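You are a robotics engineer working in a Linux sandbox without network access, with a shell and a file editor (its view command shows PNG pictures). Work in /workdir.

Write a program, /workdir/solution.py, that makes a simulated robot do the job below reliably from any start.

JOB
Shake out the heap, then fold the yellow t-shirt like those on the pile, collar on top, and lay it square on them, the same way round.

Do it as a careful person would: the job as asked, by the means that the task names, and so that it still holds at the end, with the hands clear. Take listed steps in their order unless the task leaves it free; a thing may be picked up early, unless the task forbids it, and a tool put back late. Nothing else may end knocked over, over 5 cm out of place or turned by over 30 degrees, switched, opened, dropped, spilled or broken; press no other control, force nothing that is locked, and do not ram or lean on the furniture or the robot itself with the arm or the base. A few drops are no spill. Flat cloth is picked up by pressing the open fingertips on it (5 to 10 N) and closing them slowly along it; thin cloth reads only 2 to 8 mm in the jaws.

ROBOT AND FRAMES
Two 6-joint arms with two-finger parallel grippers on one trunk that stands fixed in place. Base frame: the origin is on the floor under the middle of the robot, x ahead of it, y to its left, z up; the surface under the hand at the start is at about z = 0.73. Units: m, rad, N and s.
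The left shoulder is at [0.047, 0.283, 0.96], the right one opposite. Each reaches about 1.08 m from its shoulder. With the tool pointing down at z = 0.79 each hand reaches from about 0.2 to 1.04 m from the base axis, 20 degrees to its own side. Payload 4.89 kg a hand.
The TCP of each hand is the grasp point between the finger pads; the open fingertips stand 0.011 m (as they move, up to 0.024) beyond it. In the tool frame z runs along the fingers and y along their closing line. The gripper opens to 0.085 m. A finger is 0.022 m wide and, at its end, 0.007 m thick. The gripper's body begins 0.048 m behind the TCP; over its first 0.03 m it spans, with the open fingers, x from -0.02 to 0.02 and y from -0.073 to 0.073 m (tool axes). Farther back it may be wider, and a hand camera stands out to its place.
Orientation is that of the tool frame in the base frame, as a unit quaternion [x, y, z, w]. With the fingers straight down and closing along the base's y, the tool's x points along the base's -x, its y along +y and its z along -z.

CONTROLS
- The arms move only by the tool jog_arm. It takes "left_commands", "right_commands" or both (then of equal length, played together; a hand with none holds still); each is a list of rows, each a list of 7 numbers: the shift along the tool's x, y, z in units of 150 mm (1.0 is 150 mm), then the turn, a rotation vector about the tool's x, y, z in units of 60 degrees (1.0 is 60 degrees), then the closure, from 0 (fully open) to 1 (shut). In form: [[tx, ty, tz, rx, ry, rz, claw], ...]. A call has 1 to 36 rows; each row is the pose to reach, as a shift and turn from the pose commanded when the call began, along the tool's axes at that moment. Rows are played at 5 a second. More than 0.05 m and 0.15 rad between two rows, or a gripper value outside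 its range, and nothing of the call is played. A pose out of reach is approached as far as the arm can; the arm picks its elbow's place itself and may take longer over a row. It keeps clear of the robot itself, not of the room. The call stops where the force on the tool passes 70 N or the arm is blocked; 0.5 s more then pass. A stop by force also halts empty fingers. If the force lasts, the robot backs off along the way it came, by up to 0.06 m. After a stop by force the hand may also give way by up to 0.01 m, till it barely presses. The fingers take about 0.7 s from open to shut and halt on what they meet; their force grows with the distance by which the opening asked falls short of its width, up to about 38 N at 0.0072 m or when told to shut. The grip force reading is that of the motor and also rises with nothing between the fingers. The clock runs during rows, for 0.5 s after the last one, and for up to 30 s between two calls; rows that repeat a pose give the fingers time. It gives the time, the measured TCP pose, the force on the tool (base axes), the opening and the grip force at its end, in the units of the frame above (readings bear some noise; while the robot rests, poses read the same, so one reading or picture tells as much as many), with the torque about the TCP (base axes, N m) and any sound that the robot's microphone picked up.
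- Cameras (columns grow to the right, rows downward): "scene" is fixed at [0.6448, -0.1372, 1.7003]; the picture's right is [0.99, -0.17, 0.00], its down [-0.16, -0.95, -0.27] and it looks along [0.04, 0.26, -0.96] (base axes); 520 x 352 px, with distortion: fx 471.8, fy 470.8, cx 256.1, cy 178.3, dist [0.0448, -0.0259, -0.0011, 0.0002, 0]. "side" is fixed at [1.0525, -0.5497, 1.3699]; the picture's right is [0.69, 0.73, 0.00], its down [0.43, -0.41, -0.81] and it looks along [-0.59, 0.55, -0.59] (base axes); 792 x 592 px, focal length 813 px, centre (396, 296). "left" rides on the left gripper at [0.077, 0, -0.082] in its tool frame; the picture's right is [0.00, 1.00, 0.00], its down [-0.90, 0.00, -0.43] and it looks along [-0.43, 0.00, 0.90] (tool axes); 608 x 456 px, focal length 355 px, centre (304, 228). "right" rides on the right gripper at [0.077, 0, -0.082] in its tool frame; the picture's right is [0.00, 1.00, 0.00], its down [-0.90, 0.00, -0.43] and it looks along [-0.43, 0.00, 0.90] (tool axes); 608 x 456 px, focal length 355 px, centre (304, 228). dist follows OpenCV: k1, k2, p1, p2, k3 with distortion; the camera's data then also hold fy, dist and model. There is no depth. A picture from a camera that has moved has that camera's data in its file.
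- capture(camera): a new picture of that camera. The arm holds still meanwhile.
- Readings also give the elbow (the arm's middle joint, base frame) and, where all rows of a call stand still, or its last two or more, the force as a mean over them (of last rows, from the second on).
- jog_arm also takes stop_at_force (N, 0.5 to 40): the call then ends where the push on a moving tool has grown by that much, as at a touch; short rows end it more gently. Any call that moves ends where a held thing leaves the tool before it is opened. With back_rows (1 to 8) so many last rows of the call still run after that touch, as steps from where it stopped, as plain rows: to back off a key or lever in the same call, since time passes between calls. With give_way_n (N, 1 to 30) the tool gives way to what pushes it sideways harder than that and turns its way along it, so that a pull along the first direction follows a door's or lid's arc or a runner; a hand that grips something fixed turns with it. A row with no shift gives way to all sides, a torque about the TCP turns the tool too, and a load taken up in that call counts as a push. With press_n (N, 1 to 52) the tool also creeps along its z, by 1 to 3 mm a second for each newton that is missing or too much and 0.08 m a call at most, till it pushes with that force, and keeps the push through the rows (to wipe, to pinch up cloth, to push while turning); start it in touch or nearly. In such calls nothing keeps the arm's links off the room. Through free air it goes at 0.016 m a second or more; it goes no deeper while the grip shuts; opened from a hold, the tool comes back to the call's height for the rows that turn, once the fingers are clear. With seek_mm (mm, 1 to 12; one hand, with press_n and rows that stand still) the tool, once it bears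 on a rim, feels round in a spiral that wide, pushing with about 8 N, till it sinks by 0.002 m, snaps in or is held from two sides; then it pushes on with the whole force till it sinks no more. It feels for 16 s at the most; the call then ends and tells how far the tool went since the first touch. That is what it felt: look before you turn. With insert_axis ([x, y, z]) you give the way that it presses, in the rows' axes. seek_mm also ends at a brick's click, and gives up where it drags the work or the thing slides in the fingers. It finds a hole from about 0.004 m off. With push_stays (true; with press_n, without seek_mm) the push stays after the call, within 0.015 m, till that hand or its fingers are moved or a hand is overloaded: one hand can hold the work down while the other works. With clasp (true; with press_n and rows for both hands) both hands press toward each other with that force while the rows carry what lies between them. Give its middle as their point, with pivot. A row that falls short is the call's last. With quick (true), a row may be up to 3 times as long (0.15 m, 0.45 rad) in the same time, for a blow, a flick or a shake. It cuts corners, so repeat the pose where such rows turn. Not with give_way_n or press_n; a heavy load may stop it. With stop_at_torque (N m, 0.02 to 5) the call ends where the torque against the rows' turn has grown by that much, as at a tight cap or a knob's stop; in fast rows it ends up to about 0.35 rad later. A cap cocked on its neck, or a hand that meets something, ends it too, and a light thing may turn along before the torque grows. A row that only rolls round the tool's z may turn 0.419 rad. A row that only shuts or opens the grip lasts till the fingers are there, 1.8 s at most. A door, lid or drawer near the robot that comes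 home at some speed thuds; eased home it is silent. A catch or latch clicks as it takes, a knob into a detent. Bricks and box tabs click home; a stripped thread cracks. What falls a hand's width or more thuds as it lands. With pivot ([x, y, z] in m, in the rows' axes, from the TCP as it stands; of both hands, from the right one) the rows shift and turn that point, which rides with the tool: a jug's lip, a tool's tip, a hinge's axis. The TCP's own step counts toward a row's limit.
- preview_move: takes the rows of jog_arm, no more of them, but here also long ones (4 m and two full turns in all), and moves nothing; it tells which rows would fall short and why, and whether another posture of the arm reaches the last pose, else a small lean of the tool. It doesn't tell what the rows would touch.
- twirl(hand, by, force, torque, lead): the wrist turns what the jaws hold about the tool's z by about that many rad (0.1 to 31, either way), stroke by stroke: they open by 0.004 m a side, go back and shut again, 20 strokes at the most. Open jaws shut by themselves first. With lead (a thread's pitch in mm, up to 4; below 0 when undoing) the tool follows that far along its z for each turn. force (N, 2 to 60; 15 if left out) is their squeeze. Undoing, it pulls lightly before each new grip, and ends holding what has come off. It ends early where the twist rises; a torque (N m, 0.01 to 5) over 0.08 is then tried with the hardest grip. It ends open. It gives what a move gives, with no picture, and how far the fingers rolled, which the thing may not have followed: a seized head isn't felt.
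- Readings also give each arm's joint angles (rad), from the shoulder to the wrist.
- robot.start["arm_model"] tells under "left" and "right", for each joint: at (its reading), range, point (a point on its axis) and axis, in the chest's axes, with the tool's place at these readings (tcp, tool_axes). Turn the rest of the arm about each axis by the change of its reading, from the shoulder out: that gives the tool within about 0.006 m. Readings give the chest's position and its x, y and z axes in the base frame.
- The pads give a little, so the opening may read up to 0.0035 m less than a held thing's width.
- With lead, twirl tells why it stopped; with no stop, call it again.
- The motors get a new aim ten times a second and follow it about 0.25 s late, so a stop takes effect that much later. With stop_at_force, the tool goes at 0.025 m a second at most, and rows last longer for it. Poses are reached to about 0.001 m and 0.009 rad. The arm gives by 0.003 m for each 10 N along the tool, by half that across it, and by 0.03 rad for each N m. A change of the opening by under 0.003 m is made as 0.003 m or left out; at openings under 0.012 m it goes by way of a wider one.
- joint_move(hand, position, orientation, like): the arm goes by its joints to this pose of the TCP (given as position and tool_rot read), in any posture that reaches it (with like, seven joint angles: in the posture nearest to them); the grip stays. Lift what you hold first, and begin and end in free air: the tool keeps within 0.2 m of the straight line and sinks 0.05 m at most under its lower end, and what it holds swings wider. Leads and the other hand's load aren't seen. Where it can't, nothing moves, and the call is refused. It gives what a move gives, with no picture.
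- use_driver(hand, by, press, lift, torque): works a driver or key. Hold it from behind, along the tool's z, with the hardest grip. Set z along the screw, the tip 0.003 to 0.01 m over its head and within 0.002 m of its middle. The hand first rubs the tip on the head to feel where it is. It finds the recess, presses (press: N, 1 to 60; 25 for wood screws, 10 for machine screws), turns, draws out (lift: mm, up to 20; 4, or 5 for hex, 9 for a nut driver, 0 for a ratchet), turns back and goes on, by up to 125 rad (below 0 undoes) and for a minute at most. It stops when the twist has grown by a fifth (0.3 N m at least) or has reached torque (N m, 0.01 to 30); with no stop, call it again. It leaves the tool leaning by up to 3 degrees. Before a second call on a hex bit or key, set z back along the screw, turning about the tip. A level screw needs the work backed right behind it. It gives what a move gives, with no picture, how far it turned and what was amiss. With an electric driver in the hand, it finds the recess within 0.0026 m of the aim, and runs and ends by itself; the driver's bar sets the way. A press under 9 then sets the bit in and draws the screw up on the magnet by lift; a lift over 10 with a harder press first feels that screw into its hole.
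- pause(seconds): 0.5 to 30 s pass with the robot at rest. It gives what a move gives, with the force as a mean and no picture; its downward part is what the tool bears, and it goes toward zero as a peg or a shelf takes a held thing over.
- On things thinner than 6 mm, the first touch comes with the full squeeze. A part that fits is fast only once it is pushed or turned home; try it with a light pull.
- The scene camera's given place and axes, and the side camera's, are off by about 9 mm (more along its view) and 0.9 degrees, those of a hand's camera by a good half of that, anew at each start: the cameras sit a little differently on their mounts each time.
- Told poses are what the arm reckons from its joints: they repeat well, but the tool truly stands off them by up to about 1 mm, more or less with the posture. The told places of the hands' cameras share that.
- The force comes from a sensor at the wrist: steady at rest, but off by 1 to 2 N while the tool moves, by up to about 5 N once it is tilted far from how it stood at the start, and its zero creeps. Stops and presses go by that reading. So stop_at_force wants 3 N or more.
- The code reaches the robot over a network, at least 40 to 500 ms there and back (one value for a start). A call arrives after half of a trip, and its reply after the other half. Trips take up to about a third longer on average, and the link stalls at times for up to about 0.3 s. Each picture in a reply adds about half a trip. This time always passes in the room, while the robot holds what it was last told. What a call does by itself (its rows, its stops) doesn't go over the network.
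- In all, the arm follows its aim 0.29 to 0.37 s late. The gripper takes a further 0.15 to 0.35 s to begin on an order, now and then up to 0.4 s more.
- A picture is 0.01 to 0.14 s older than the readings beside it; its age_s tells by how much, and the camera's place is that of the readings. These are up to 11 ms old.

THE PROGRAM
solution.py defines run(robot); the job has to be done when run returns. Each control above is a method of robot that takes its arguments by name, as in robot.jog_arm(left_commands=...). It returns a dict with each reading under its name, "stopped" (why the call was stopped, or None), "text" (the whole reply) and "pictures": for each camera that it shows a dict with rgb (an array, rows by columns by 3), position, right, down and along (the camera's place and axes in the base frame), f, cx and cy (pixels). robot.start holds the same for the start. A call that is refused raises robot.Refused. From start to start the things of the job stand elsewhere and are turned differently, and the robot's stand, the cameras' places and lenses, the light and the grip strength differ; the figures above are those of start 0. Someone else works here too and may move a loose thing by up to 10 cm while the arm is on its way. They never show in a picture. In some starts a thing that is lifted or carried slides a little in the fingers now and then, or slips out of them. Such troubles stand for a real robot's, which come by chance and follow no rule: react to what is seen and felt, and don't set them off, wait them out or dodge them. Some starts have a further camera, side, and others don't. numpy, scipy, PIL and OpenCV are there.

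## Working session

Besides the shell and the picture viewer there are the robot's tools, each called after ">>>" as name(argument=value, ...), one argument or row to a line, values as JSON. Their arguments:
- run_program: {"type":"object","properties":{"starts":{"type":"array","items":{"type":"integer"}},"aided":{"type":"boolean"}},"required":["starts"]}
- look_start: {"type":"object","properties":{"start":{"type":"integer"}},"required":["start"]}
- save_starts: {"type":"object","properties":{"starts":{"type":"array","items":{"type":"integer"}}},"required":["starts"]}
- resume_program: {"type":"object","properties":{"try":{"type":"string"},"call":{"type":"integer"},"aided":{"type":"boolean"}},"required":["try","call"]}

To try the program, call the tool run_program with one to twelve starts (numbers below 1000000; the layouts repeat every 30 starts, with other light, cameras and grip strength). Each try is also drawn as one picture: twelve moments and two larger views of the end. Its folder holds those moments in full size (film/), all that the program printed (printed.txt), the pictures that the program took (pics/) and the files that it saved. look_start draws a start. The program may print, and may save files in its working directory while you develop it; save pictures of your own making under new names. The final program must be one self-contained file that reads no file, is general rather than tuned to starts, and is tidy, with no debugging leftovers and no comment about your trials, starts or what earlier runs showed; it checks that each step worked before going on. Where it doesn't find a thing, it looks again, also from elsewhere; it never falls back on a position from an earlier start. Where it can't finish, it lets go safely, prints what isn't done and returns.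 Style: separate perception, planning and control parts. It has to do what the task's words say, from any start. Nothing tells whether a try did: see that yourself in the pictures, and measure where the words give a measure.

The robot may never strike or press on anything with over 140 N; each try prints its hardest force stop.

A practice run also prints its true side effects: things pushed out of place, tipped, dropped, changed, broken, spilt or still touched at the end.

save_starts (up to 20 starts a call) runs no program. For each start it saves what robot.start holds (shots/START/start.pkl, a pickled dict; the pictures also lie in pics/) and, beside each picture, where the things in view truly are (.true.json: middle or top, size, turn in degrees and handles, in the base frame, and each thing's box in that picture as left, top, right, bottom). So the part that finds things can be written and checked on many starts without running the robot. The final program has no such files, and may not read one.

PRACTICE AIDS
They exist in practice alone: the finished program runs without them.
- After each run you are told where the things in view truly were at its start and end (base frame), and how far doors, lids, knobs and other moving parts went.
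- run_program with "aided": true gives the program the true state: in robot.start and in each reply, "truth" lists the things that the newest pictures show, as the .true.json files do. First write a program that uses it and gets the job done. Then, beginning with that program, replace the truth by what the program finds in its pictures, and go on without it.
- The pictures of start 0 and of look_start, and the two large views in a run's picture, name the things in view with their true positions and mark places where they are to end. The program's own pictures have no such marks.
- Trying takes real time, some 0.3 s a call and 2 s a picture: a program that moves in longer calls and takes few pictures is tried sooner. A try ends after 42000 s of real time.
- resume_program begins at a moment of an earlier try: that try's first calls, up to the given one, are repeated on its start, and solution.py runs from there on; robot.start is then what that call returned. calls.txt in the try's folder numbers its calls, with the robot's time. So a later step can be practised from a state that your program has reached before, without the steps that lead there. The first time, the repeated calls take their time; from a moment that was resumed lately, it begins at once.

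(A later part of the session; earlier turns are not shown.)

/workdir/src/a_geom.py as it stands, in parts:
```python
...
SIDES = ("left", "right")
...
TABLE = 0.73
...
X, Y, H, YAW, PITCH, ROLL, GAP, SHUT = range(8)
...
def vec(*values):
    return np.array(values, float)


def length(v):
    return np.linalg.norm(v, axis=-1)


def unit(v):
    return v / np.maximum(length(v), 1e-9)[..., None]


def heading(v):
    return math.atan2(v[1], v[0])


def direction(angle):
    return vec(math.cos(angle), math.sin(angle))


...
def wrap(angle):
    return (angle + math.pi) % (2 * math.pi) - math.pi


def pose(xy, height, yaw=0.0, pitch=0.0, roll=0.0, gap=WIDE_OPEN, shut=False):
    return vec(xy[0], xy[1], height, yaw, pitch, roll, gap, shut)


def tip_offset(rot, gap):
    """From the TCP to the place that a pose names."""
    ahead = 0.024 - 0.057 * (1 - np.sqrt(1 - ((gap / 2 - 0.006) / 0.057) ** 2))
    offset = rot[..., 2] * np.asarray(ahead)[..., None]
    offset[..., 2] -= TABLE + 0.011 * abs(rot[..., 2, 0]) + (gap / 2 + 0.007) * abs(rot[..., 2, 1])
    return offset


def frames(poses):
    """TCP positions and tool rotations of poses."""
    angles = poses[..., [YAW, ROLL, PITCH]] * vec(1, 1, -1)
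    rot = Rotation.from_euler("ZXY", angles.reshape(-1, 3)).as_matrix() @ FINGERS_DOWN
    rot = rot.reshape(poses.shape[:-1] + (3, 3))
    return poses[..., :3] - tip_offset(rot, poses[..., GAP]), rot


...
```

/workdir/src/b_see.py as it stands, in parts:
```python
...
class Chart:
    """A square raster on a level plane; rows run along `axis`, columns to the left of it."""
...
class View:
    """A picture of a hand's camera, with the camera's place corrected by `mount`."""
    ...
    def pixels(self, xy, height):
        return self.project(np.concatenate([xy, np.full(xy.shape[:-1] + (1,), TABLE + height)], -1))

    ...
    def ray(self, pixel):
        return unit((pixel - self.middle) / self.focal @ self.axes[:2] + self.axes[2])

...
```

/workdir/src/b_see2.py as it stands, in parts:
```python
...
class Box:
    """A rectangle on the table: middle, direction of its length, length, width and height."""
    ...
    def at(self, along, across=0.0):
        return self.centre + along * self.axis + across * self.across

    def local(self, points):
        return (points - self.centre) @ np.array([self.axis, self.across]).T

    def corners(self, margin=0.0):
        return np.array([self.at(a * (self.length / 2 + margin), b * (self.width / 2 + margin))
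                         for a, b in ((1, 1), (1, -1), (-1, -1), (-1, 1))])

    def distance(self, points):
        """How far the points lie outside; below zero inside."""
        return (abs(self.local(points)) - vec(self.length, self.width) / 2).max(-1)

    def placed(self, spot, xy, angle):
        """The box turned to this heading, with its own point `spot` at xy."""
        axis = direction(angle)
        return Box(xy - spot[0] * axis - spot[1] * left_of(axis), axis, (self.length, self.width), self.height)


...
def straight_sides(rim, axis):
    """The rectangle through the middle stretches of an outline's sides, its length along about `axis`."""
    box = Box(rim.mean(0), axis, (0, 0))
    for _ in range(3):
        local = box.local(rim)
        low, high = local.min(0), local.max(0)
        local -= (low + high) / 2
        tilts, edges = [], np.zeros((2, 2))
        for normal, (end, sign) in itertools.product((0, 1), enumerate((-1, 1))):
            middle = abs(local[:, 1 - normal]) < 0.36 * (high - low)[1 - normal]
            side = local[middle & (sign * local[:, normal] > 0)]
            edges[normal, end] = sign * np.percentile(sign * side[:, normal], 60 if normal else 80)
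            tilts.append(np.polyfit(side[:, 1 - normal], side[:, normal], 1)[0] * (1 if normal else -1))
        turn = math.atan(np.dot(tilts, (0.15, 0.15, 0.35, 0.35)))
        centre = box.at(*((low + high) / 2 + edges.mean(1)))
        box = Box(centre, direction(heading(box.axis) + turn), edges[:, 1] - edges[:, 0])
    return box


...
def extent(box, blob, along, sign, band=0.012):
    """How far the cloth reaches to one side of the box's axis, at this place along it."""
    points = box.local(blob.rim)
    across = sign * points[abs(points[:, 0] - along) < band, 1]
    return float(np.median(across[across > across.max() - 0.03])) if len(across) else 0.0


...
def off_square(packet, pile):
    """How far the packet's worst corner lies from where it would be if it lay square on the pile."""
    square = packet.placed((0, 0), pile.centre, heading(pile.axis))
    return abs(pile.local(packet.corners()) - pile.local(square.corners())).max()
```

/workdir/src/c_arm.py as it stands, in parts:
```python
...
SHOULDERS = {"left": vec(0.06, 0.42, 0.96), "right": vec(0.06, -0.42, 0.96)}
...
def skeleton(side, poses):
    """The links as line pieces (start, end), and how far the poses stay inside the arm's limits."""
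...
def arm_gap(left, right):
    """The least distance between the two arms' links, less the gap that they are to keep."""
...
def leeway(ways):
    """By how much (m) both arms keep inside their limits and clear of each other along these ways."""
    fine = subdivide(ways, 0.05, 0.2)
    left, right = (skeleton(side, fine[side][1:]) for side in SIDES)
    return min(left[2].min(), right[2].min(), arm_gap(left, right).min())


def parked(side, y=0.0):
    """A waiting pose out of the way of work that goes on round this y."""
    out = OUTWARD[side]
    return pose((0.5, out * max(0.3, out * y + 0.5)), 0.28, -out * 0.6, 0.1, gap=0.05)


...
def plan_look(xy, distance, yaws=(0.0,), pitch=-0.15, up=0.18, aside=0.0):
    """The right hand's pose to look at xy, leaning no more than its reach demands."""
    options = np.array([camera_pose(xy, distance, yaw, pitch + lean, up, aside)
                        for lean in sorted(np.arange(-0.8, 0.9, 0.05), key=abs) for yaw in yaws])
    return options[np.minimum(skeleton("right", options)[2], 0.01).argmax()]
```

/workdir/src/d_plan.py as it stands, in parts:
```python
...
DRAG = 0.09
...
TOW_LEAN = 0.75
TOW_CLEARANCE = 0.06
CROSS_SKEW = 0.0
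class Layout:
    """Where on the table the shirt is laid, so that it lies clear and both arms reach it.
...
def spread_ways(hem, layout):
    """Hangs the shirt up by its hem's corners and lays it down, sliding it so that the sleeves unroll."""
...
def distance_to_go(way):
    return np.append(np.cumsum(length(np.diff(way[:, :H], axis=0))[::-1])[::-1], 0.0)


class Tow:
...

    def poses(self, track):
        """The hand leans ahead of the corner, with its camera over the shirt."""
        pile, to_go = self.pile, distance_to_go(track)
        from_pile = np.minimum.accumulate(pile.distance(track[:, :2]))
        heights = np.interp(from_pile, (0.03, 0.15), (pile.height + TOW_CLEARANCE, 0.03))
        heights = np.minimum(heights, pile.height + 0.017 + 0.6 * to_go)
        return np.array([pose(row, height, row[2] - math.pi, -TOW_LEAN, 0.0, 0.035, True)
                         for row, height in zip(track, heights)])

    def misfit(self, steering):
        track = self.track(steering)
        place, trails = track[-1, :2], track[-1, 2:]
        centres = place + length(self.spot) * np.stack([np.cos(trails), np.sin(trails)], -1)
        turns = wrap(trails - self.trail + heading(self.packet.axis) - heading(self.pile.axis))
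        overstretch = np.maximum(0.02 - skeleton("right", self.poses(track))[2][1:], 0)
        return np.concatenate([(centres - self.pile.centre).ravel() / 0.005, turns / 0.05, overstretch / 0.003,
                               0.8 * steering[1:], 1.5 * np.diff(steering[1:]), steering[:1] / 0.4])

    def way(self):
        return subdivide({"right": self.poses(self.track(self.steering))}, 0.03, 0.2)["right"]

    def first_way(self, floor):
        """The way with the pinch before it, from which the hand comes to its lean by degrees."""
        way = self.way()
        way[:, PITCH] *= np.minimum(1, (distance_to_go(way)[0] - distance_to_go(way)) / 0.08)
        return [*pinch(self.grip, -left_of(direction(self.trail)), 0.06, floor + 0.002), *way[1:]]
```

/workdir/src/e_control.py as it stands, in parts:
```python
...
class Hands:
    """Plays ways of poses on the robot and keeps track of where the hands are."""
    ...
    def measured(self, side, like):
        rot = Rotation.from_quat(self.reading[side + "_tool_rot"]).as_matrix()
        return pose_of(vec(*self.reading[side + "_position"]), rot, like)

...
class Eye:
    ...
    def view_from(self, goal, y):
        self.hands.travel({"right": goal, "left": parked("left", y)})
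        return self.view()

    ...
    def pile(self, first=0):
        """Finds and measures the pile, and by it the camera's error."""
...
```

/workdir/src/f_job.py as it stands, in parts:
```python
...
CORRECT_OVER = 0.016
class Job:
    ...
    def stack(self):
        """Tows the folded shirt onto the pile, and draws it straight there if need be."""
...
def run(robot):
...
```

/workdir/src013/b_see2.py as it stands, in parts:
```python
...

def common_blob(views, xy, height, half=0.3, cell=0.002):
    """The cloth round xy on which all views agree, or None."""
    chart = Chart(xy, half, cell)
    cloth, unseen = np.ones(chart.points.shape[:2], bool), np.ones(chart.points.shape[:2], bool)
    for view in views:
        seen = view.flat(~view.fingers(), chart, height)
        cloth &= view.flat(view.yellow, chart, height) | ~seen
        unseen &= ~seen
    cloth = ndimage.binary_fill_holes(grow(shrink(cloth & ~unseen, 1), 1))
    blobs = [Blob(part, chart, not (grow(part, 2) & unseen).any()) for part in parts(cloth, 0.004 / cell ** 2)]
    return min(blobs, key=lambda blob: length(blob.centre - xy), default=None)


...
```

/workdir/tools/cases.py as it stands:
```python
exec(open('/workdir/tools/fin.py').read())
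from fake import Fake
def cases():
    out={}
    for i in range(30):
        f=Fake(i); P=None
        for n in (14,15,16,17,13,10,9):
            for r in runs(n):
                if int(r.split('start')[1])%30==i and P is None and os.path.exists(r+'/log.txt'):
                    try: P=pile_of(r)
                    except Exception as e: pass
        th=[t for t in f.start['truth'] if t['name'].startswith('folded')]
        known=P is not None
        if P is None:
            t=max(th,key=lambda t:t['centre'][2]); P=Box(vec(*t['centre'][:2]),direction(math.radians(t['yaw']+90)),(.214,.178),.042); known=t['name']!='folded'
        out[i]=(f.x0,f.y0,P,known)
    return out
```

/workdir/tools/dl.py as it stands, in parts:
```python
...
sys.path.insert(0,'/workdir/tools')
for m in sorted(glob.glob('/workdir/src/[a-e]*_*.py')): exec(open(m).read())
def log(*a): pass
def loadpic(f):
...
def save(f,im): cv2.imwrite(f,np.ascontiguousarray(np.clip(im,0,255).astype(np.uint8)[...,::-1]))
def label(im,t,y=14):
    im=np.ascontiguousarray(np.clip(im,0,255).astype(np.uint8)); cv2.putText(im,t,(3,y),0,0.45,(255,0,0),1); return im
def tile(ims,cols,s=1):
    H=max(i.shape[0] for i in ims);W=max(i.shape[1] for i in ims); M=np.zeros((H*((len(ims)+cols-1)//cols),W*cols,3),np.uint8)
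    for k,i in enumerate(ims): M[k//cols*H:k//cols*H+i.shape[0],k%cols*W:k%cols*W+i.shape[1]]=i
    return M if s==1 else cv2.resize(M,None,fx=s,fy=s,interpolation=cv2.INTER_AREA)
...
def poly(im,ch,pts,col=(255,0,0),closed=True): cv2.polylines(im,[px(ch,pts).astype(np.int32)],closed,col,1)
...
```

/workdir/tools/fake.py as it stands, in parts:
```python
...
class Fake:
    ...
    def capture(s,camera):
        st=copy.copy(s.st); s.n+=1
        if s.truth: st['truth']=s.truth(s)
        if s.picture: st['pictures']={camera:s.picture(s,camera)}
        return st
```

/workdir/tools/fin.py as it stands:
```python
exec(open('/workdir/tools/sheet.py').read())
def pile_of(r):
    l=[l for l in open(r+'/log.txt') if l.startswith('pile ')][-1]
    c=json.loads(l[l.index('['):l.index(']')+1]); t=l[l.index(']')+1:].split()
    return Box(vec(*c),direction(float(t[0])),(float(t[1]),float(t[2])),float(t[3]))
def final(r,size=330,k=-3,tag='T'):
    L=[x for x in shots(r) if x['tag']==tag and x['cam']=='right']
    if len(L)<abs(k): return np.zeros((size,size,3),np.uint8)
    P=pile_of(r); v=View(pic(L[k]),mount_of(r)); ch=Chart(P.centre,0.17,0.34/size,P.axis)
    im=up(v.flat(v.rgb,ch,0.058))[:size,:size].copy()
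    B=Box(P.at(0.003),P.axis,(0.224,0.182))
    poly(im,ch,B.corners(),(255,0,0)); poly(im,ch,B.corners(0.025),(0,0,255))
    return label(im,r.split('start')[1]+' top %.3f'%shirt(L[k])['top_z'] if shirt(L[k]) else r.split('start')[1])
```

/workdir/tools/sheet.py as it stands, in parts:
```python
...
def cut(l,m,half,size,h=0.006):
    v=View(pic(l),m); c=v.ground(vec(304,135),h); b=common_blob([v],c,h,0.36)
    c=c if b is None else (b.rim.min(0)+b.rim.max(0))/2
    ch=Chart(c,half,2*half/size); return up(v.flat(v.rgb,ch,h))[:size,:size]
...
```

```bash
cd /workdir; cat > src/z_dev.py <<'E'


import json, time
IDS = {5654: 0, 6040: 1, 5521: 2, 6331: 3, 6543: 4, 5426: 5, 6374: 6, 6185: 7, 5497: 8, 6056: 9, 6564: 10, 6791: 11, 6858: 12, 5162: 13, 6817: 14, 5617: 15, 6449: 16, 6005: 17, 5604: 18, 5408: 19, 5510: 20, 5704: 21, 5434: 22, 6013: 23, 6452: 24, 5969: 25, 5997: 26, 6542: 27, 4992: 28, 6894: 29}
DEV = dict(calls=0, t=time.time(), tag="survey", pics=0)
def start_id(robot):
    x = robot.start["left_position"][0] * 1e4
    return IDS[min(IDS, key=lambda k: abs(k - x))]
def show(v):
    if isinstance(v, Box): return "%s %.4f %.4f %.4f %.4f" % (np.round(v.centre, 4).tolist(), heading(v.axis), v.length, v.width, v.height)
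    return np.round(v, 4).tolist() if isinstance(v, (np.ndarray, float)) else v
def log(*a):
    with open("log.txt", "a") as f:
        print(*map(show, a), file=f)
def hook(owner, name, before=None, after=None):
    old = globals()[name] if owner is None else getattr(owner, name)
    def new(*a, **k):
        if isinstance(before, str): DEV["tag"] = before
        elif before: before(*a, **k)
        r = old(*a, **k)
        if after: after(r, *a, **k)
        return r
    if owner is None: globals()[name] = new
    else: setattr(owner, name, new)
def log_move(_, h, part, options):
    DEV["calls"] += 1
    r = h.reading
    notes = sorted({l for l in r["text"].split("\n") if not l.startswith(("left_", "right_", "clock", "chest", "left joints", "right joints"))})
    log("#%d t=%.1f %s %d rows %.0fs" % (DEV["calls"], r["clock"], DEV["tag"], len(next(iter(part.values()))), time.time() - DEV["t"]),
        *["%s%s f%s o%.4f" % (s[0], np.round(h.measured(s, w[-1])[:6], 3).tolist(), np.round(r[s + "_contact_force"], 0).tolist(), r[s + "_opening"]) for s, w in part.items()], *notes)
    DEV["t"] = time.time()
def log_picture(r, rd):
    DEV["calls"] += 1
    DEV["pics"] += 1
    t = [x for x in r.get("truth") or [] if x["name"].startswith("yellow")]
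    log("#%d PIC %d %s" % (DEV["calls"], DEV["pics"], DEV["tag"]), json.dumps({k: t[0][k] for k in ("lies_open", "top_z") if k in t[0]}) if t else "")
    with open("pics.jsonl", "a") as f:
        print(json.dumps(dict(call=DEV["calls"], cam="right", tag=DEV["tag"], truth=r.get("truth"), tcp=list(rd["right_position"]), rot=list(rd["right_tool_rot"]), opening=rd["right_opening"])), file=f)
def dev_picture(self):
    reply = self.robot.capture(camera="right")
    log_picture(reply, self.reading)
    return {**reply["pictures"]["right"], "tool": frames(self.measured("right", self.now["right"])), "opening": self.reading["right_opening"]}
Hands.picture = dev_picture
hook(Hands, "jog", after=log_move)
hook(Eye, "pile", after=lambda r, e, *a: log("pile", r[0], e.mount))
hook(Layout, "__init__", after=lambda r, l, t, p: (DEV.update(layout=l), log("table", t[:, 0].min(), t[:, 1].max(), l.line, l.foot, l.angle, l.pull, l.drag)))
hook(Job, "shake", "heap")
hook(None, "shake_ways", "S1")
hook(None, "spread_ways", "S2")
hook(None, "side_fold_ways", lambda s, b, sign, *a: DEV.update(tag="F1" if sign < 0 else "F2"), lambda r, s, b, sign, *a: log("shirt", s, b.area, len(r), [round(extent(s, b, u, sign), 3) for u in (-0.18, -0.1, 0, 0.1, 0.15)]))
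hook(None, "cross_fold_ways", "X", lambda r, s, b, *a: log("strip", s, b.fill))
hook(None, "outline_shift", after=lambda r, *a: log("shift", r))
hook(None, "dot_bearing", after=lambda r, v, g, d, e: log("bearing", r and r - e))
hook(Tow, "__init__", after=lambda r, t, k, p, s: log("tow", s, t.steering.round(2), off_square(t.outcome, p), wrap(heading(t.outcome.axis) - heading(p.axis))))
hook(Job, "confirm_pile", "P")
hook(Job, "measure_packet", "K", lambda r, j, *a: log("packet", r[0], r[1], j.blob.fill))
hook(Job, "tow", "T")
hook(Job, "find_packet", "L", lambda r, j, *a: log("laid", r, j.pile.local(r.centre), wrap(heading(r.axis) - heading(j.pile.axis)), off_square(r, j.pile)))
def last_looks(_, job):
    DEV["tag"] = "E"
    job.eye.view_from(plan_look(job.pile.centre, 0.4, (0.0,), 0.45), -0.5)
    job.eye.view_from(plan_look(job.pile.centre, 0.35, (-1.57,), 0.5), -0.5)
hook(Job, "stack", after=last_looks)
def choose(robot):
    var = VARS.get(start_id(robot), {})
    log("variant", var)
    globals().update(var)
hook(None, "run", choose)
E
cat > src/z_vars.py <<'E'
VARS = {
    2: dict(DRAG=0.09), 16: dict(DRAG=0.05, CROSS_SKEW=0.3), 23: dict(DRAG=0.09), 6: dict(DRAG=0.13, TOW_CLEARANCE=0.08),
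    0: dict(DRAG=0.13, CROSS_SKEW=0.3, CORRECT_OVER=0.004), 8: dict(DRAG=0.09, CORRECT_OVER=0.004), 14: dict(DRAG=0.05), 18: dict(DRAG=0.09, TOW_CLEARANCE=0.08),
    7: dict(DRAG=0.09, CROSS_SKEW=0.3), 13: dict(DRAG=0.05, CORRECT_OVER=0.004), 26: dict(DRAG=0.13), 5: dict(DRAG=0.09, CROSS_SKEW=0.3),
}
E
cat > tools/build.sh <<'E'
cd /workdir; cat src/a_geom.py src/b_see.py src/b_see2.py src/c_arm.py src/d_plan.py src/e_control.py src/f_job.py "$@" > solution.py
E
sed -i 's/\[a-e\]\*_\*/[a-f]_*/; s/^def log(\*a): pass//' tools/dl.py
sed -i "s/    if l.get('tcp'): p\['tool'\]=\(.*\)$/    if l.get('tcp'): p['tool']=\1\n    p['opening']=l.get('opening',0.085)/" tools/dl.py
cat >> tools/dl.py <<'E'
def ground(v,px,h):
    r=v.ray(px); return v.position[:2]+r[:2]*(TABLE+h-v.position[2])/r[2]
E
sed -i 's/v.ground(/ground(v,/; s/common_blob/blob_near/' tools/sheet.py
cat > tools/synth.py <<'E'
"""Draws flat polygons for the fake robot, by the number of grasps done."""
class World(Fake):
    def __init__(s,i,P,tongue=0.13,blind=False):
        Fake.__init__(s,i,picture=lambda s,c:s.scene()); s.P=P; s.done=0; s.shut=False; s.tongue=tongue; s.K=None; s.blind=blind; s.path=[]; s.margin=1
    def jog_arm(s,left_commands=None,right_commands=None,**kw):
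        p0=np.array(s.st['right_position']);R0=Rot.from_quat(s.st['right_tool_rot']).as_matrix()
        for r in right_commands or []:
            p=p0+R0@np.array(r[:3])*0.15;R=R0@Rot.from_rotvec(np.array(r[3:6])*math.pi/3).as_matrix(); g=(p+tip_offset(R,0.035))[:2]
            shut=r[6]>0.99
            if s.done>=5 and shut:
                if not s.shut: s.spot=s.K.local(g); s.g=g; s.tr=heading(s.K.centre-g); s.off=s.tr-heading(s.K.axis)
                for q in np.linspace(s.g,g,10):
                    s.tr=heading(s.g+s.tongue*direction(s.tr)-q); s.g=q
                s.K=s.K.placed(s.spot,g,s.tr-s.off); s.path.append(g)
            if s.shut and not shut:
                s.done+=1
                if s.done==5: S=s.S(); s.K=Box(S.at(-0.13),-S.axis,(0.214,0.18))
            s.shut=shut
        return Fake.jog_arm(s,left_commands,right_commands,**kw)
    def S(s):
        L=DEV['layout']; S=Box(L.foot-.2*direction(L.angle),-direction(L.angle),(.4,.32))
        if s.done>2: S.centre=S.at(0,-L.pull)
        return S
    def scene(s):
        tcp=np.array(s.st['right_position']); rot=Rotation.from_quat(s.st['right_tool_rot']).as_matrix()
        p=dict(position=tcp+rot@vec(.077,0,-.082),right=rot@vec(0,1,0),down=rot@unit(vec(-.9,0,-.43)),along=rot@unit(vec(-.43,0,.9)),f=355,cx=304,cy=228,rgb=np.zeros((456,608,3),np.uint8))
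        v=View(p); im=p['rgb']; im[:]=(110,100,90)
        def fill(pts,h,col): cv2.fillPoly(im,[np.clip(v.pixels(np.array(pts,float),h)*16,-1e6,1e6).astype(np.int32)],col,cv2.LINE_AA,4)
        def front(P,h):
            fill([P.at(a,b) for a,b in((.01,.037),(.01,-.037),(-.04,-.037),(-.04,.037))],h,(60,110,70))
            fill([P.at(-.02+.007*math.cos(a),.007*math.sin(a)) for a in np.arange(0,6.28,.5)],h,(190,85,70))
            fill([P.at(a,b) for a,b in((.085,.04),(.085,-.04),(.088,-.04),(.088,.04))],h,(160,135,35))
        if v.position[2]>0.95: fill([(s.x0,s.y0),(s.x0+.85,s.y0),(s.x0+.85,-1.3),(s.x0,-1.3)],0,(120,140,130))
        Y=(200,170,45); fill(s.P.corners(),.043,Y); front(s.P,.043)
        half=[(-.2,.16),(.04,.16),(.04,.2),(.10,.215),(.17,.15),(.2,.06)]; m=lambda h:[(u,-v) for u,v in h[::-1]]; st=[(-.2,.09),(.18,.09),(.2,.06)]
        if s.done==0: fill(vec(s.x0+.38,s.y0-.16)+np.array([(-.04,.12),(.07,.07),(.09,-.07),(.0,-.125),(-.08,0)]),.004,Y)
        elif s.done==1: fill(DEV['layout'].line+np.array([(0,.21),(.07,.16),(.26,.16),(.26,-.16),(.07,-.16),(0,-.21)]),.004,Y)
        elif s.done<5: fill([s.S().at(*q) for q in {2:half+m(half),3:half+m(st),4:st+m(st)}[s.done]],.004,Y)
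        else:
            up=s.P.distance(s.K.centre)<0.03; h=0.07 if up else 0.012
            fill(s.K.corners(),h,Y)
            if not (s.blind and s.shut): front(s.K,0.07 if up else 0.025)
        return p
E
cat > tmp/t.py <<'E'
import sys,os; sys.path.insert(0,'/workdir/tools'); from fake import *
exec(open('/workdir/tools/cases.py').read()); C=cases()
os.chdir('/workdir/tmp'); exec(open('/workdir/solution.py').read()); exec(open('/workdir/tools/synth.py').read())
ims=[]; _pp=plan_postures; PR=[]
def plan_hands(*a,_old=plan_hands,**k):
    p=_old(*a,**k); PR.append('%s:%.0f'%(DEV['tag'],1000*(leeway(p) if len(p)==2 else skeleton('right',p['right'])[2].min()))); return p
for i in [int(a) for a in sys.argv[1:]] or VARS:
    open('log.txt','w'); PR.clear()
    f=World(i,C[i][2],blind=bool(os.environ.get('BLIND')))
    t0=time.time(); run(f); print(i,round(f.st['clock']),'%.0fs'%(time.time()-t0),'drag %.2f'%DEV['layout'].drag,*PR,f.K and '%.0fdeg %s'%(math.degrees(wrap(heading(f.K.axis)-heading(f.P.axis))),f.P.local(f.K.centre).round(3)))
    if f.K:
        ch=Chart((0.7,-0.45),0.6,0.0035); im=np.full((343,343,3),255,np.uint8)
        poly(im,ch,f.P.corners()); poly(im,ch,f.K.corners(),(0,150,0)); poly(im,ch,np.array(f.path),(0,0,255),False); ims.append(label(im,str(i)))
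save('/workdir/tmp/a.png',tile(ims,4))
E
sh tools/build.sh src/z_dev.py src/z_vars.py; python3 tmp/t.py
```

```text
Not done: laying it square on the pile; a corner lies 0.095 m off the pile's.
2 134 3s drag 0.09 S1:5 S2:-10 F1:9 F2:20 X:12 T:35 T:18 T:41 T:77 12deg [-0.01  -0.004]
The shirt lies folded on the pile.
16 144 2s drag 0.05 S1:18 S2:13 F1:2 F2:12 X:20 T:19 T:20 T:20 T:24 -0deg [ 0.001 -0.004]
The shirt lies folded on the pile.
23 137 3s drag 0.05 S1:45 S2:5 F1:36 F2:36 X:7 T:20 T:45 T:44 T:39 -1deg [ 0.002 -0.002]
The shirt lies folded on the pile.
6 138 3s drag 0.13 S1:45 S2:2 F1:18 F2:36 X:2 T:20 T:76 T:76 T:76 -0deg [ 0.    -0.001]
The shirt lies folded on the pile.
0 140 3s drag 0.13 S1:45 S2:4 F1:19 F2:36 X:4 T:20 T:37 T:82 T:81 -0deg [ 0.    -0.002]
The shirt lies folded on the pile.
8 138 3s drag 0.09 S1:40 S2:13 F1:36 F2:36 X:2 T:20 T:28 T:26 T:22 -1deg [ 0.001 -0.002]
The shirt lies folded on the pile.
14 135 3s drag 0.05 S1:19 S2:5 F1:36 F2:36 X:6 T:43 T:43 T:34 T:31 0deg [-0.002 -0.   ]
The shirt lies folded on the pile.
18 140 2s drag 0.09 S1:44 S2:-6 F1:7 F2:10 X:30 T:20 T:45 T:78 T:77 -1deg [ 0.002 -0.003]
Not done: laying it square on the pile; a corner lies 0.057 m off the pile's.
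7 134 3s drag 0.04 S1:40 S2:4 F1:36 F2:36 X:29 T:13 T:12 T:12 T:12 10deg [ 0.01  -0.002]
The shirt lies folded on the pile.
13 135 3s drag 0.05 S1:21 S2:5 F1:36 F2:36 X:7 T:59 T:82 T:82 T:88 0deg [-0.001 -0.   ]
The shirt lies folded on the pile.
26 138 2s drag 0.13 S1:45 S2:6 F1:10 F2:15 X:4 T:20 T:79 T:78 T:78 -0deg [ 0.    -0.001]
The shirt lies folded on the pile.
5 145 2s drag 0.09 S1:9 S2:-8 F1:4 F2:23 X:12 T:19 T:20 T:20 T:62 -1deg [ 0.003 -0.005]
```

```bash
cd /workdir; for i in 2 7; do python3 tmp/t.py $i >/dev/null; grep -E "^(tow|bearing|laid|packet|pile)| T | L " tmp/log.txt | cut -c1-220; done; python3 tmp/t.py >/dev/null
```

```text
pile [0.7366, -0.7191] -0.3675 0.2124 0.1763 0.0431 [-0.0001, 0.0001, -0.0, 0.0001, 0.0002, 0.0002]
packet [0.6293, -0.1249] 1.3951 0.2145 0.1804 0.0000 [-0.0202, 0.0002] 0.9911
tow -1 [0.76, 0.7, 0.25, -0.48, -0.44, -0.39, -0.37, -0.37, -0.33, -0.57, -0.7, -0.7, -0.7] 0.06 0.3888
#54 t=115.2 T 10 rows 0s l[0.5, 0.375, 0.28, -0.6, 0.1, 0.0] f[0.0, 0.0, 0.0] o0.0500 r[0.689, -0.231, 0.077, -1.06, -0.15, 0.0] f[0.0, 0.0, 0.0] o0.0600 
#55 PIC 21 T {"lies_open": 0.2, "top_z": 0.841}
#56 t=117.1 T 6 rows 0s r[0.689, -0.231, 0.002, -1.06, -0.15, 0.0] f[0.0, 0.0, 0.0] o0.0040 
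#57 t=122.6 T 24 rows 0s r[0.838, -0.598, 0.084, -1.44, -0.6, -0.0] f[0.0, 0.0, 0.0] o0.0040 
#58 PIC 22 T {"lies_open": 0.2, "top_z": 0.841}
bearing -0.0363
tow -1.0 [0.32, -0.24, -0.27, -0.49, -0.7, -0.7, -0.7, -0.7, -0.7] 0.0518 0.3366
#59 t=124.7 T 7 rows 0s r[0.802, -0.712, 0.103, -1.709, -0.75, -0.0] f[0.0, 0.0, 0.0] o0.0040 
#60 PIC 23 T {"lies_open": 0.2, "top_z": 0.841}
bearing -0.0218
tow -1.0 [0.2, -0.7, -0.7, -0.7, -0.7, -0.7] 0.0499 0.317
#61 t=126.4 T 5 rows 0s r[0.719, -0.767, 0.103, -2.118, -0.75, -0.0] f[0.0, 0.0, 0.0] o0.0040 
#62 PIC 24 T {"lies_open": 0.2, "top_z": 0.841}
bearing -0.0485
tow -1.0 [0.1, -0.7, -0.7, -0.7] 0.0416 0.2609
#63 t=129.3 T 11 rows 0s r[0.595, -0.798, 0.153, -2.562, -0.75, -0.0] f[0.0, 0.0, 0.0] o0.0350 
#64 t=134.4 L 22 rows 0s l[0.5, 0.3, 0.28, -0.6, 0.1, 0.0] f[0.0, 0.0, 0.0] o0.0500 r[0.743, -0.719, 0.366, 0.0, -0.15, 0.0] f[0.0, 0.0, 0.0] o0.0850 
#65 PIC 25 L {"lies_open": 0.2, "top_z": 0.841}
laid [0.7163, -0.7325] -0.9577 0.2145 0.1804 0.0000 [-0.0141, -0.0199] -0.5902 0.0948
tow 1 [0.24, 0.7, 0.7, 0.7] 0.1897 0.2487
tow -1 [0.01, 0.7, 0.7, 0.7] 0.0902 -0.5379
pile [0.6313, -0.3596] -0.2586 0.2154 0.1748 0.0429 [-0.0, -0.0, 0.0, -0.0001, 0.0001, -0.0001]
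packet [0.5298, 0.1506] 1.5708 0.2144 0.1800 0.0000 [-0.0208, -0.0003] 1.0074
tow -1 [0.75, 0.7, 0.18, -0.33, -0.31, -0.44, -0.7, -0.7, -0.7, -0.7, -0.7, -0.7, -0.57] 0.0289 0.2055
#54 t=114.8 T 8 rows 0s l[0.5, 0.65, 0.28, -0.6, 0.1, 0.0] f[0.0, 0.0, 0.0] o0.0500 r[0.607, 0.056, 0.077, -0.886, -0.15, 0.0] f[0.0, 0.0, 0.0] o0.0600 
#55 PIC 21 T {"lies_open": 0.2, "top_z": 0.841}
#56 t=116.7 T 6 rows 0s r[0.607, 0.056, 0.002, -0.886, -0.15, 0.0] f[0.0, 0.0, 0.0] o0.0040 
#57 t=122.4 T 25 rows 0s r[0.787, -0.267, 0.096, -1.415, -0.75, 0.0] f[0.0, 0.0, 0.0] o0.0040 
#58 PIC 22 T {"lies_open": 0.2, "top_z": 0.841}
bearing -0.0549
tow -1.0 [0.31, -0.49, -0.64, -0.7, -0.7, -0.7, -0.7, -0.54, -0.27] 0.0285 0.2083
#59 t=124.1 T 5 rows 0s r[0.734, -0.348, 0.103, -1.794, -0.75, 0.0] f[0.0, 0.0, 0.0] o0.0040 
#60 PIC 23 T {"lies_open": 0.2, "top_z": 0.841}
bearing -0.0407
tow -1.0 [0.21, -0.69, -0.7, -0.69, -0.6, -0.42, -0.24] 0.0284 0.2079
#61 t=126.0 T 6 rows 0s r[0.64, -0.396, 0.103, -2.249, -0.75, 0.0] f[0.0, 0.0, 0.0] o0.0040 
#62 PIC 24 T {"lies_open": 0.2, "top_z": 0.841}
bearing -0.0453
tow -1.0 [0.11, -0.69, -0.37, -0.02] 0.029 0.1986
#63 t=128.9 T 11 rows 0s r[0.516, -0.452, 0.153, -2.516, -0.75, 0.0] f[0.0, 0.0, 0.0] o0.0350 
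#64 t=134.0 L 22 rows 0s l[0.5, 0.3, 0.28, -0.6, 0.1, 0.0] f[0.0, 0.0, 0.0] o0.0500 r[0.638, -0.36, 0.366, -0.0, -0.15, 0.0] f[0.0, 0.0, 0.0] o0.0850 
#65 PIC 25 L {"lies_open": 0.2, "top_z": 0.841}
laid [0.6375, -0.3752] -0.5894 0.2144 0.1800 0.0000 [0.0099, -0.0135] -0.3307 0.0532
tow 1 [0.23, 0.7, 0.7, 0.7] 0.2158 0.4834
tow -1 [0.01, -0.7, -0.7, -0.7] 0.0567 -0.3521
```

View /workdir/tmp/a.png

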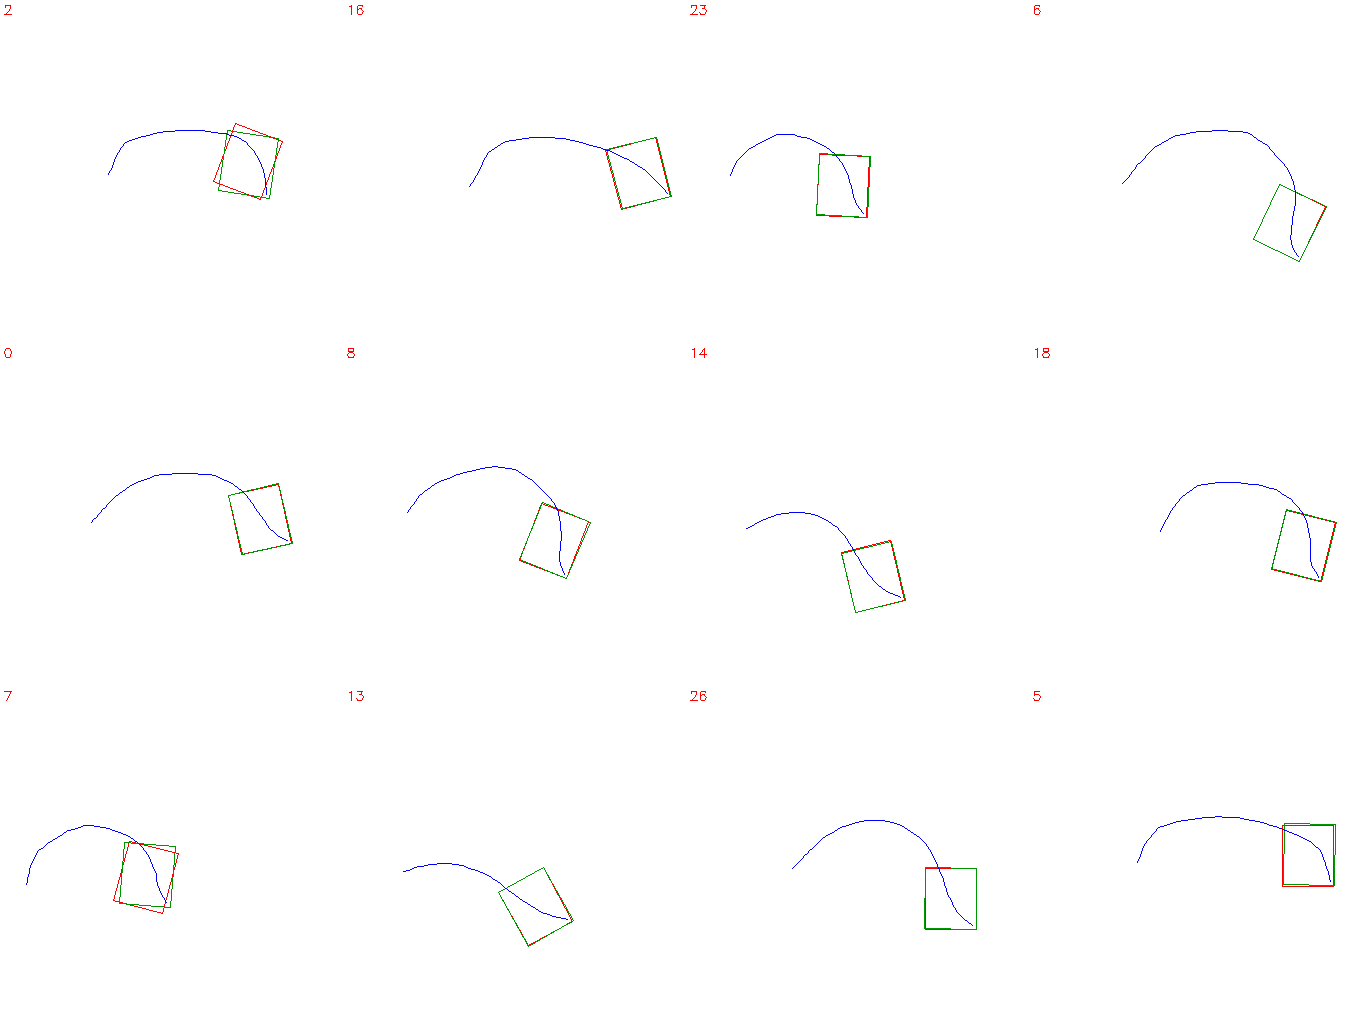

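```bash
cd /workdir; cat > tools/ed.py <<'E'
def sub(f,a,b):
    f='/workdir/src/'+f; s=open(f).read(); assert s.count(a)==1,(f,a,s.count(a)); open(f,'w').write(s.replace(a,b))
def between(f,a,b,new):
    f='/workdir/src/'+f; s=open(f).read(); i=s.index(a); j=s.index(b,i+1) if b else len(s); open(f,'w').write(s[:i]+new+s[j:])
E
python3 - <<'E'
exec(open('/workdir/tools/ed.py').read())
sub('b_see2.py','''    box = Box(rim.mean(0), axis, (0, 0))
    for _ in range(3):''','''    turn = math.radians(cv2.minAreaRect((rim * 1000).astype(np.float32))[2]) - heading(axis)
    box = Box(rim.mean(0), direction(heading(axis) + wrap(4 * turn) / 4), (0, 0))
    for _ in range(3):''')
sub('b_see2.py','''            edges[normal, end] =''','''            side = side[abs(side[:, normal] - np.median(side[:, normal])) < 0.15 * (high - low).min()]
            edges[normal, end] =''')
between('d_plan.py','    def poses(self, track):','    def way(self):','''    def poses(self, track):
        """The hand leans ahead of the corner, its camera over the shirt, and sideways for more reach."""
        pile, places, trails = self.pile, track[:, :2], track[:, 2]
        from_pile = np.minimum.accumulate(pile.distance(places))
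        heights = np.interp(from_pile, (0.03, 0.15), (pile.height + TOW_CLEARANCE, 0.03))
        heights = np.minimum(heights, pile.height + 0.017 + 0.6 * distance_to_go(track))
        out = places - SHOULDERS["right"][:2]
        rolls = np.interp(length(out), (0.7, 0.9), (0, 0.8)) * np.sin(trails - np.arctan2(out[:, 1], out[:, 0]))
        return np.array([pose(xy, height, trail - math.pi, -TOW_LEAN, roll, 0.035, True)
                         for xy, height, trail, roll in zip(places, heights, trails, rolls)])

    def misfit(self, steering):
        track = self.track(steering)
        place, trails = track[-1, :2], track[-1, 2:]
        centres = place + length(self.spot) * np.stack([np.cos(trails), np.sin(trails)], -1)
        turns = wrap(trails - self.trail + heading(self.packet.axis) - heading(self.pile.axis))
        errors = [(centres - self.pile.centre).ravel() / 0.005, turns / 0.05,
                  0.8 * steering[1:], 1.5 * np.diff(steering[1:]), steering[:1] / 0.4]
        if self.pile.distance(self.grip) > 0:
            errors.append(np.maximum(0.015 - skeleton("right", self.poses(track))[2][1:], 0) / 0.003)
        return np.concatenate(errors)

''')
sub('d_plan.py','''        way[:, PITCH] *= np.minimum(1, (distance_to_go(way)[0] - distance_to_go(way)) / 0.08)
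''','''        way[:, PITCH:GAP] *= np.minimum(1, (distance_to_go(way)[0] - distance_to_go(way)) / 0.08)[:, None]
''')
E
sh tools/build.sh src/z_dev.py src/z_vars.py; python3 tmp/t.py $(seq 0 29)
```

```text
The shirt lies folded on the pile.
0 140 3s drag 0.13 S1:45 S2:4 F1:19 F2:36 X:4 T:15 T:63 T:73 T:78 0deg [-0.    -0.001]
The shirt lies folded on the pile.
1 137 3s drag 0.12 S1:45 S2:9 F1:15 F2:36 X:2 T:28 T:69 T:63 T:55 0deg [-0.001 -0.001]
The shirt lies folded on the pile.
2 141 2s drag 0.09 S1:5 S2:-10 F1:9 F2:20 X:8 T:26 T:55 T:60 T:74 -0deg [ 0.004 -0.005]
The shirt lies folded on the pile.
3 139 3s drag 0.09 S1:45 S2:3 F1:36 F2:36 X:-3 T:42 T:68 T:76 T:78 0deg [-0. -0.]
The shirt lies folded on the pile.
4 137 3s drag 0.09 S1:45 S2:2 F1:35 F2:36 X:6 T:59 T:79 T:79 T:81 0deg [-0.001 -0.001]
The shirt lies folded on the pile.
5 145 2s drag 0.09 S1:9 S2:-8 F1:4 F2:23 X:12 T:19 T:47 T:56 T:73 -1deg [ 0.002 -0.003]
The shirt lies folded on the pile.
6 141 3s drag 0.13 S1:45 S2:2 F1:18 F2:36 X:2 T:15 T:75 T:76 T:76 0deg [-0. -0.]
The shirt lies folded on the pile.
7 140 3s drag 0.04 S1:40 S2:4 F1:36 F2:36 X:29 T:8 T:8 T:21 T:22 -1deg [ 0.002 -0.003]
The shirt lies folded on the pile.
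8 138 3s drag 0.09 S1:40 S2:13 F1:36 F2:36 X:2 T:24 T:25 T:23 T:18 -0deg [-0.    -0.001]
The shirt lies folded on the pile.
9 133 3s drag 0.09 S1:45 S2:1 F1:15 F2:36 X:3 T:59 T:86 T:86 T:91 1deg [-0.001 -0.   ]
The shirt lies folded on the pile.
10 135 3s drag 0.09 S1:45 S2:2 F1:31 F2:36 X:-1 T:59 T:78 T:78 T:80 0deg [-0.001 -0.   ]
The shirt lies folded on the pile.
11 138 3s drag 0.09 S1:45 S2:2 F1:29 F2:36 X:1 T:26 T:65 T:76 T:76 -0deg [-0.    -0.001]
The shirt lies folded on the pile.
12 134 3s drag 0.09 S1:45 S2:1 F1:15 F2:36 X:2 T:59 T:81 T:80 T:82 1deg [-0.001 -0.   ]
The shirt lies folded on the pile.
13 135 3s drag 0.05 S1:21 S2:5 F1:36 F2:36 X:7 T:59 T:82 T:82 T:88 0deg [-0.001 -0.   ]
The shirt lies folded on the pile.
14 135 3s drag 0.05 S1:19 S2:5 F1:36 F2:36 X:6 T:42 T:41 T:32 T:30 0deg [-0.002 -0.   ]
The shirt lies folded on the pile.
15 138 3s drag 0.05 S1:36 S2:20 F1:36 F2:36 X:4 T:18 T:27 T:24 T:15 -0deg [-0.001 -0.001]
The shirt lies folded on the pile.
16 144 2s drag 0.05 S1:18 S2:13 F1:2 F2:12 X:20 T:19 T:43 T:63 T:67 -1deg [ 0.001 -0.005]
The shirt lies folded on the pile.
17 133 3s drag 0.05 S1:45 S2:21 F1:16 F2:36 X:2 T:59 T:78 T:78 T:79 0deg [-0.001 -0.001]
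The shirt lies folded on the pile.
18 140 2s drag 0.09 S1:44 S2:-6 F1:7 F2:10 X:30 T:25 T:72 T:76 T:76 -1deg [ 0.001 -0.002]
The shirt lies folded on the pile.
19 136 3s drag 0.09 S1:45 S2:6 F1:16 F2:36 X:2 T:59 T:86 T:88 T:96 1deg [-0.001 -0.   ]
The shirt lies folded on the pile.
20 139 3s drag 0.05 S1:40 S2:20 F1:36 F2:36 X:13 T:25 T:43 T:40 T:37 -1deg [ 0.002 -0.002]
The shirt lies folded on the pile.
21 136 3s drag 0.09 S1:45 S2:14 F1:18 F2:36 X:-1 T:17 T:76 T:76 T:76 0deg [-0.001 -0.   ]
The shirt lies folded on the pile.
22 136 3s drag 0.09 S1:45 S2:14 F1:20 F2:36 X:2 T:59 T:79 T:78 T:80 0deg [-0.002 -0.001]
The shirt lies folded on the pile.
23 138 3s drag 0.05 S1:45 S2:5 F1:36 F2:36 X:7 T:24 T:44 T:42 T:38 -1deg [ 0.001 -0.001]
The shirt lies folded on the pile.
24 137 3s drag 0.09 S1:21 S2:15 F1:36 F2:36 X:6 T:59 T:80 T:79 T:83 0deg [-0.001 -0.   ]
The shirt lies folded on the pile.
25 137 3s drag 0.09 S1:45 S2:3 F1:36 F2:36 X:-4 T:24 T:51 T:50 T:41 -0deg [-0.001 -0.001]
The shirt lies folded on the pile.
26 138 3s drag 0.13 S1:45 S2:6 F1:10 F2:15 X:4 T:34 T:78 T:77 T:78 -0deg [-0.    -0.001]
The shirt lies folded on the pile.
27 138 3s drag 0.13 S1:30 S2:-0 F1:33 F2:36 X:-2 T:59 T:89 T:88 T:92 1deg [-0.001 -0.001]
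The shirt lies folded on the pile.
28 143 3s drag 0.13 S1:19 S2:23 F1:36 F2:36 X:3 T:59 T:78 T:78 T:82 0deg [-0.001 -0.   ]
The shirt lies folded on the pile.
29 138 3s drag 0.13 S1:29 S2:3 F1:36 F2:36 X:-1 T:55 T:76 T:76 T:77 -0deg [-0. -0.]
```

```bash
cd /workdir; cat > tmp/v.py <<'E'
exec(open('/workdir/tools/cases.py').read())
C=cases(); now={s:parked(s) for s in SIDES}
for i in (2,5,18,16,0,26,4,27):
  for DRAG in (0,0.05,0.09,0.13):
    x0,y0,P,k=C[i]; L=Layout(np.array([[max(x0-0.005,.3),y0+0.01]]),P)
    hem=L.line+vec(.26,0)+np.array([[0,.16],[0,-.16]])
    try: p=plan_hands(spread_ways(hem,L),now)
    except Trouble: print(i,DRAG,'none'); continue
    l,r=skeleton('left',p['left']),skeleton('right',p['right']); g=arm_gap(l,r)
    far=length(p['left'][:,:2]-SHOULDERS['left'][:2])
    print(i,'drag %.2f far %.3f'%(L.drag,far.max()),'L %.3f@%d R %.3f@%d gap %.3f@%d'%(l[2].min(),l[2].argmin(),r[2].min(),r[2].argmin(),g.min(),g.argmin()),far.argmax(),p['left'][far.argmax(),3:6].round(2),p['right'][far.argmax(),3:6].round(2))
E
python3 tmp/v.py
```

```text
2 drag 0.00 far 0.967 L 0.034@14 R 0.019@26 gap 0.015@17 18 [-0.17  0.3  -0.8 ] [-0.17  0.15  0.3 ]
2 drag 0.05 far 1.007 L 0.011@17 R 0.019@26 gap 0.007@17 18 [-0.17  0.3  -0.8 ] [-0.17  0.15  0.3 ]
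2 drag 0.09 far 1.040 L -0.007@17 R 0.019@26 gap 0.007@17 18 [-0.17  0.45 -0.8 ] [-0.17  0.45  0.3 ]
2 0.13 none
5 drag 0.00 far 0.967 L 0.034@14 R 0.019@26 gap 0.015@17 18 [-0.17  0.3  -0.8 ] [-0.17  0.15  0.3 ]
5 drag 0.05 far 1.007 L 0.011@17 R 0.019@26 gap 0.007@17 18 [-0.17  0.3  -0.8 ] [-0.17  0.15  0.3 ]
5 drag 0.09 far 1.040 L -0.007@17 R 0.019@26 gap 0.007@17 18 [-0.17  0.45 -0.8 ] [-0.17  0.45  0.3 ]
5 0.13 none
18 drag 0.00 far 0.948 L 0.040@16 R 0.058@3 gap 0.006@17 18 [-0.26  0.15 -0.8 ] [-0.26 -0.    0.3 ]
18 drag 0.05 far 0.990 L 0.014@17 R 0.058@3 gap 0.005@17 18 [-0.26  0.15 -0.8 ] [-0.26  0.15  0.3 ]
18 drag 0.09 far 1.024 L -0.002@17 R 0.058@3 gap -0.002@17 18 [-0.26  0.3  -0.8 ] [-0.26  0.45  0.3 ]
18 0.13 none
16 drag 0.00 far 0.961 L 0.029@14 R 0.014@29 gap 0.009@17 18 [-0.35  0.3  -0.8 ] [-0.35 -0.    0.3 ]
16 drag 0.05 far 0.998 L 0.014@17 R 0.014@29 gap 0.021@17 18 [-0.35  0.3  -0.8 ] [-0.35  0.15  0.3 ]
16 drag 0.09 far 1.029 L 0.003@17 R 0.014@29 gap 0.007@17 18 [-0.35  0.45 -0.8 ] [-0.35  0.45  0.3 ]
16 drag 0.13 far 1.060 L -0.026@18 R 0.014@31 gap 0.001@17 19 [-0.35  0.45 -0.8 ] [-0.35  0.6   0.3 ]
0 drag 0.00 far 0.896 L 0.058@3 R 0.029@29 gap 0.002@17 18 [-0.17  0.3  -0.8 ] [-0.17 -0.    0.3 ]
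0 drag 0.05 far 0.935 L 0.058@3 R 0.019@24 gap 0.021@19 18 [-0.17  0.3  -0.8 ] [-0.17 -0.    0.3 ]
0 drag 0.09 far 0.968 L 0.047@17 R 0.021@24 gap 0.023@17 18 [-0.17  0.3  -0.8 ] [-0.17  0.15  0.3 ]
0 drag 0.13 far 1.001 L 0.018@18 R 0.020@26 gap 0.001@18 19 [-0.17  0.3  -0.8 ] [-0.17  0.15  0.3 ]
26 drag 0.00 far 0.867 L 0.058@3 R 0.058@3 gap 0.006@17 18 [-0.26  0.3  -0.8 ] [-0.26 -0.15  0.3 ]
26 drag 0.05 far 0.908 L 0.058@3 R 0.058@3 gap 0.003@17 18 [-0.26  0.3  -0.8 ] [-0.26 -0.    0.3 ]
26 drag 0.09 far 0.941 L 0.057@17 R 0.058@3 gap 0.005@17 18 [-0.26  0.15 -0.8 ] [-0.26 -0.    0.3 ]
26 drag 0.13 far 0.975 L 0.009@18 R 0.058@3 gap 0.013@18 19 [-0.26 -0.   -0.8 ] [-0.26 -0.    0.3 ]
4 drag 0.00 far 0.863 L 0.058@3 R 0.014@25 gap 0.017@19 18 [ 0.   0.3 -0.8] [ 0.  -0.   0.3]
4 drag 0.05 far 0.906 L 0.058@3 R 0.015@29 gap 0.013@17 18 [ 0.   0.3 -0.8] [0.   0.15 0.3 ]
4 drag 0.09 far 0.941 L 0.058@3 R 0.015@29 gap 0.006@17 18 [ 0.   0.3 -0.8] [0.   0.15 0.3 ]
4 drag 0.13 far 0.977 L 0.031@17 R 0.015@30 gap 0.003@17 18 [ 0.    0.15 -0.8 ] [0.   0.15 0.3 ]
27 drag 0.00 far 0.843 L 0.058@3 R 0.020@29 gap 0.010@17 18 [ 0.   0.3 -0.8] [ 0.  -0.   0.3]
27 drag 0.05 far 0.888 L 0.058@3 R 0.020@29 gap -0.000@17 18 [ 0.    0.15 -0.8 ] [ 0.  -0.   0.3]
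27 drag 0.09 far 0.925 L 0.058@3 R 0.020@29 gap 0.027@17 18 [ 0.    0.15 -0.8 ] [0.   0.15 0.3 ]
27 drag 0.13 far 0.962 L 0.049@18 R 0.020@31 gap 0.006@18 19 [ 0.    0.15 -0.8 ] [0.   0.15 0.3 ]
```

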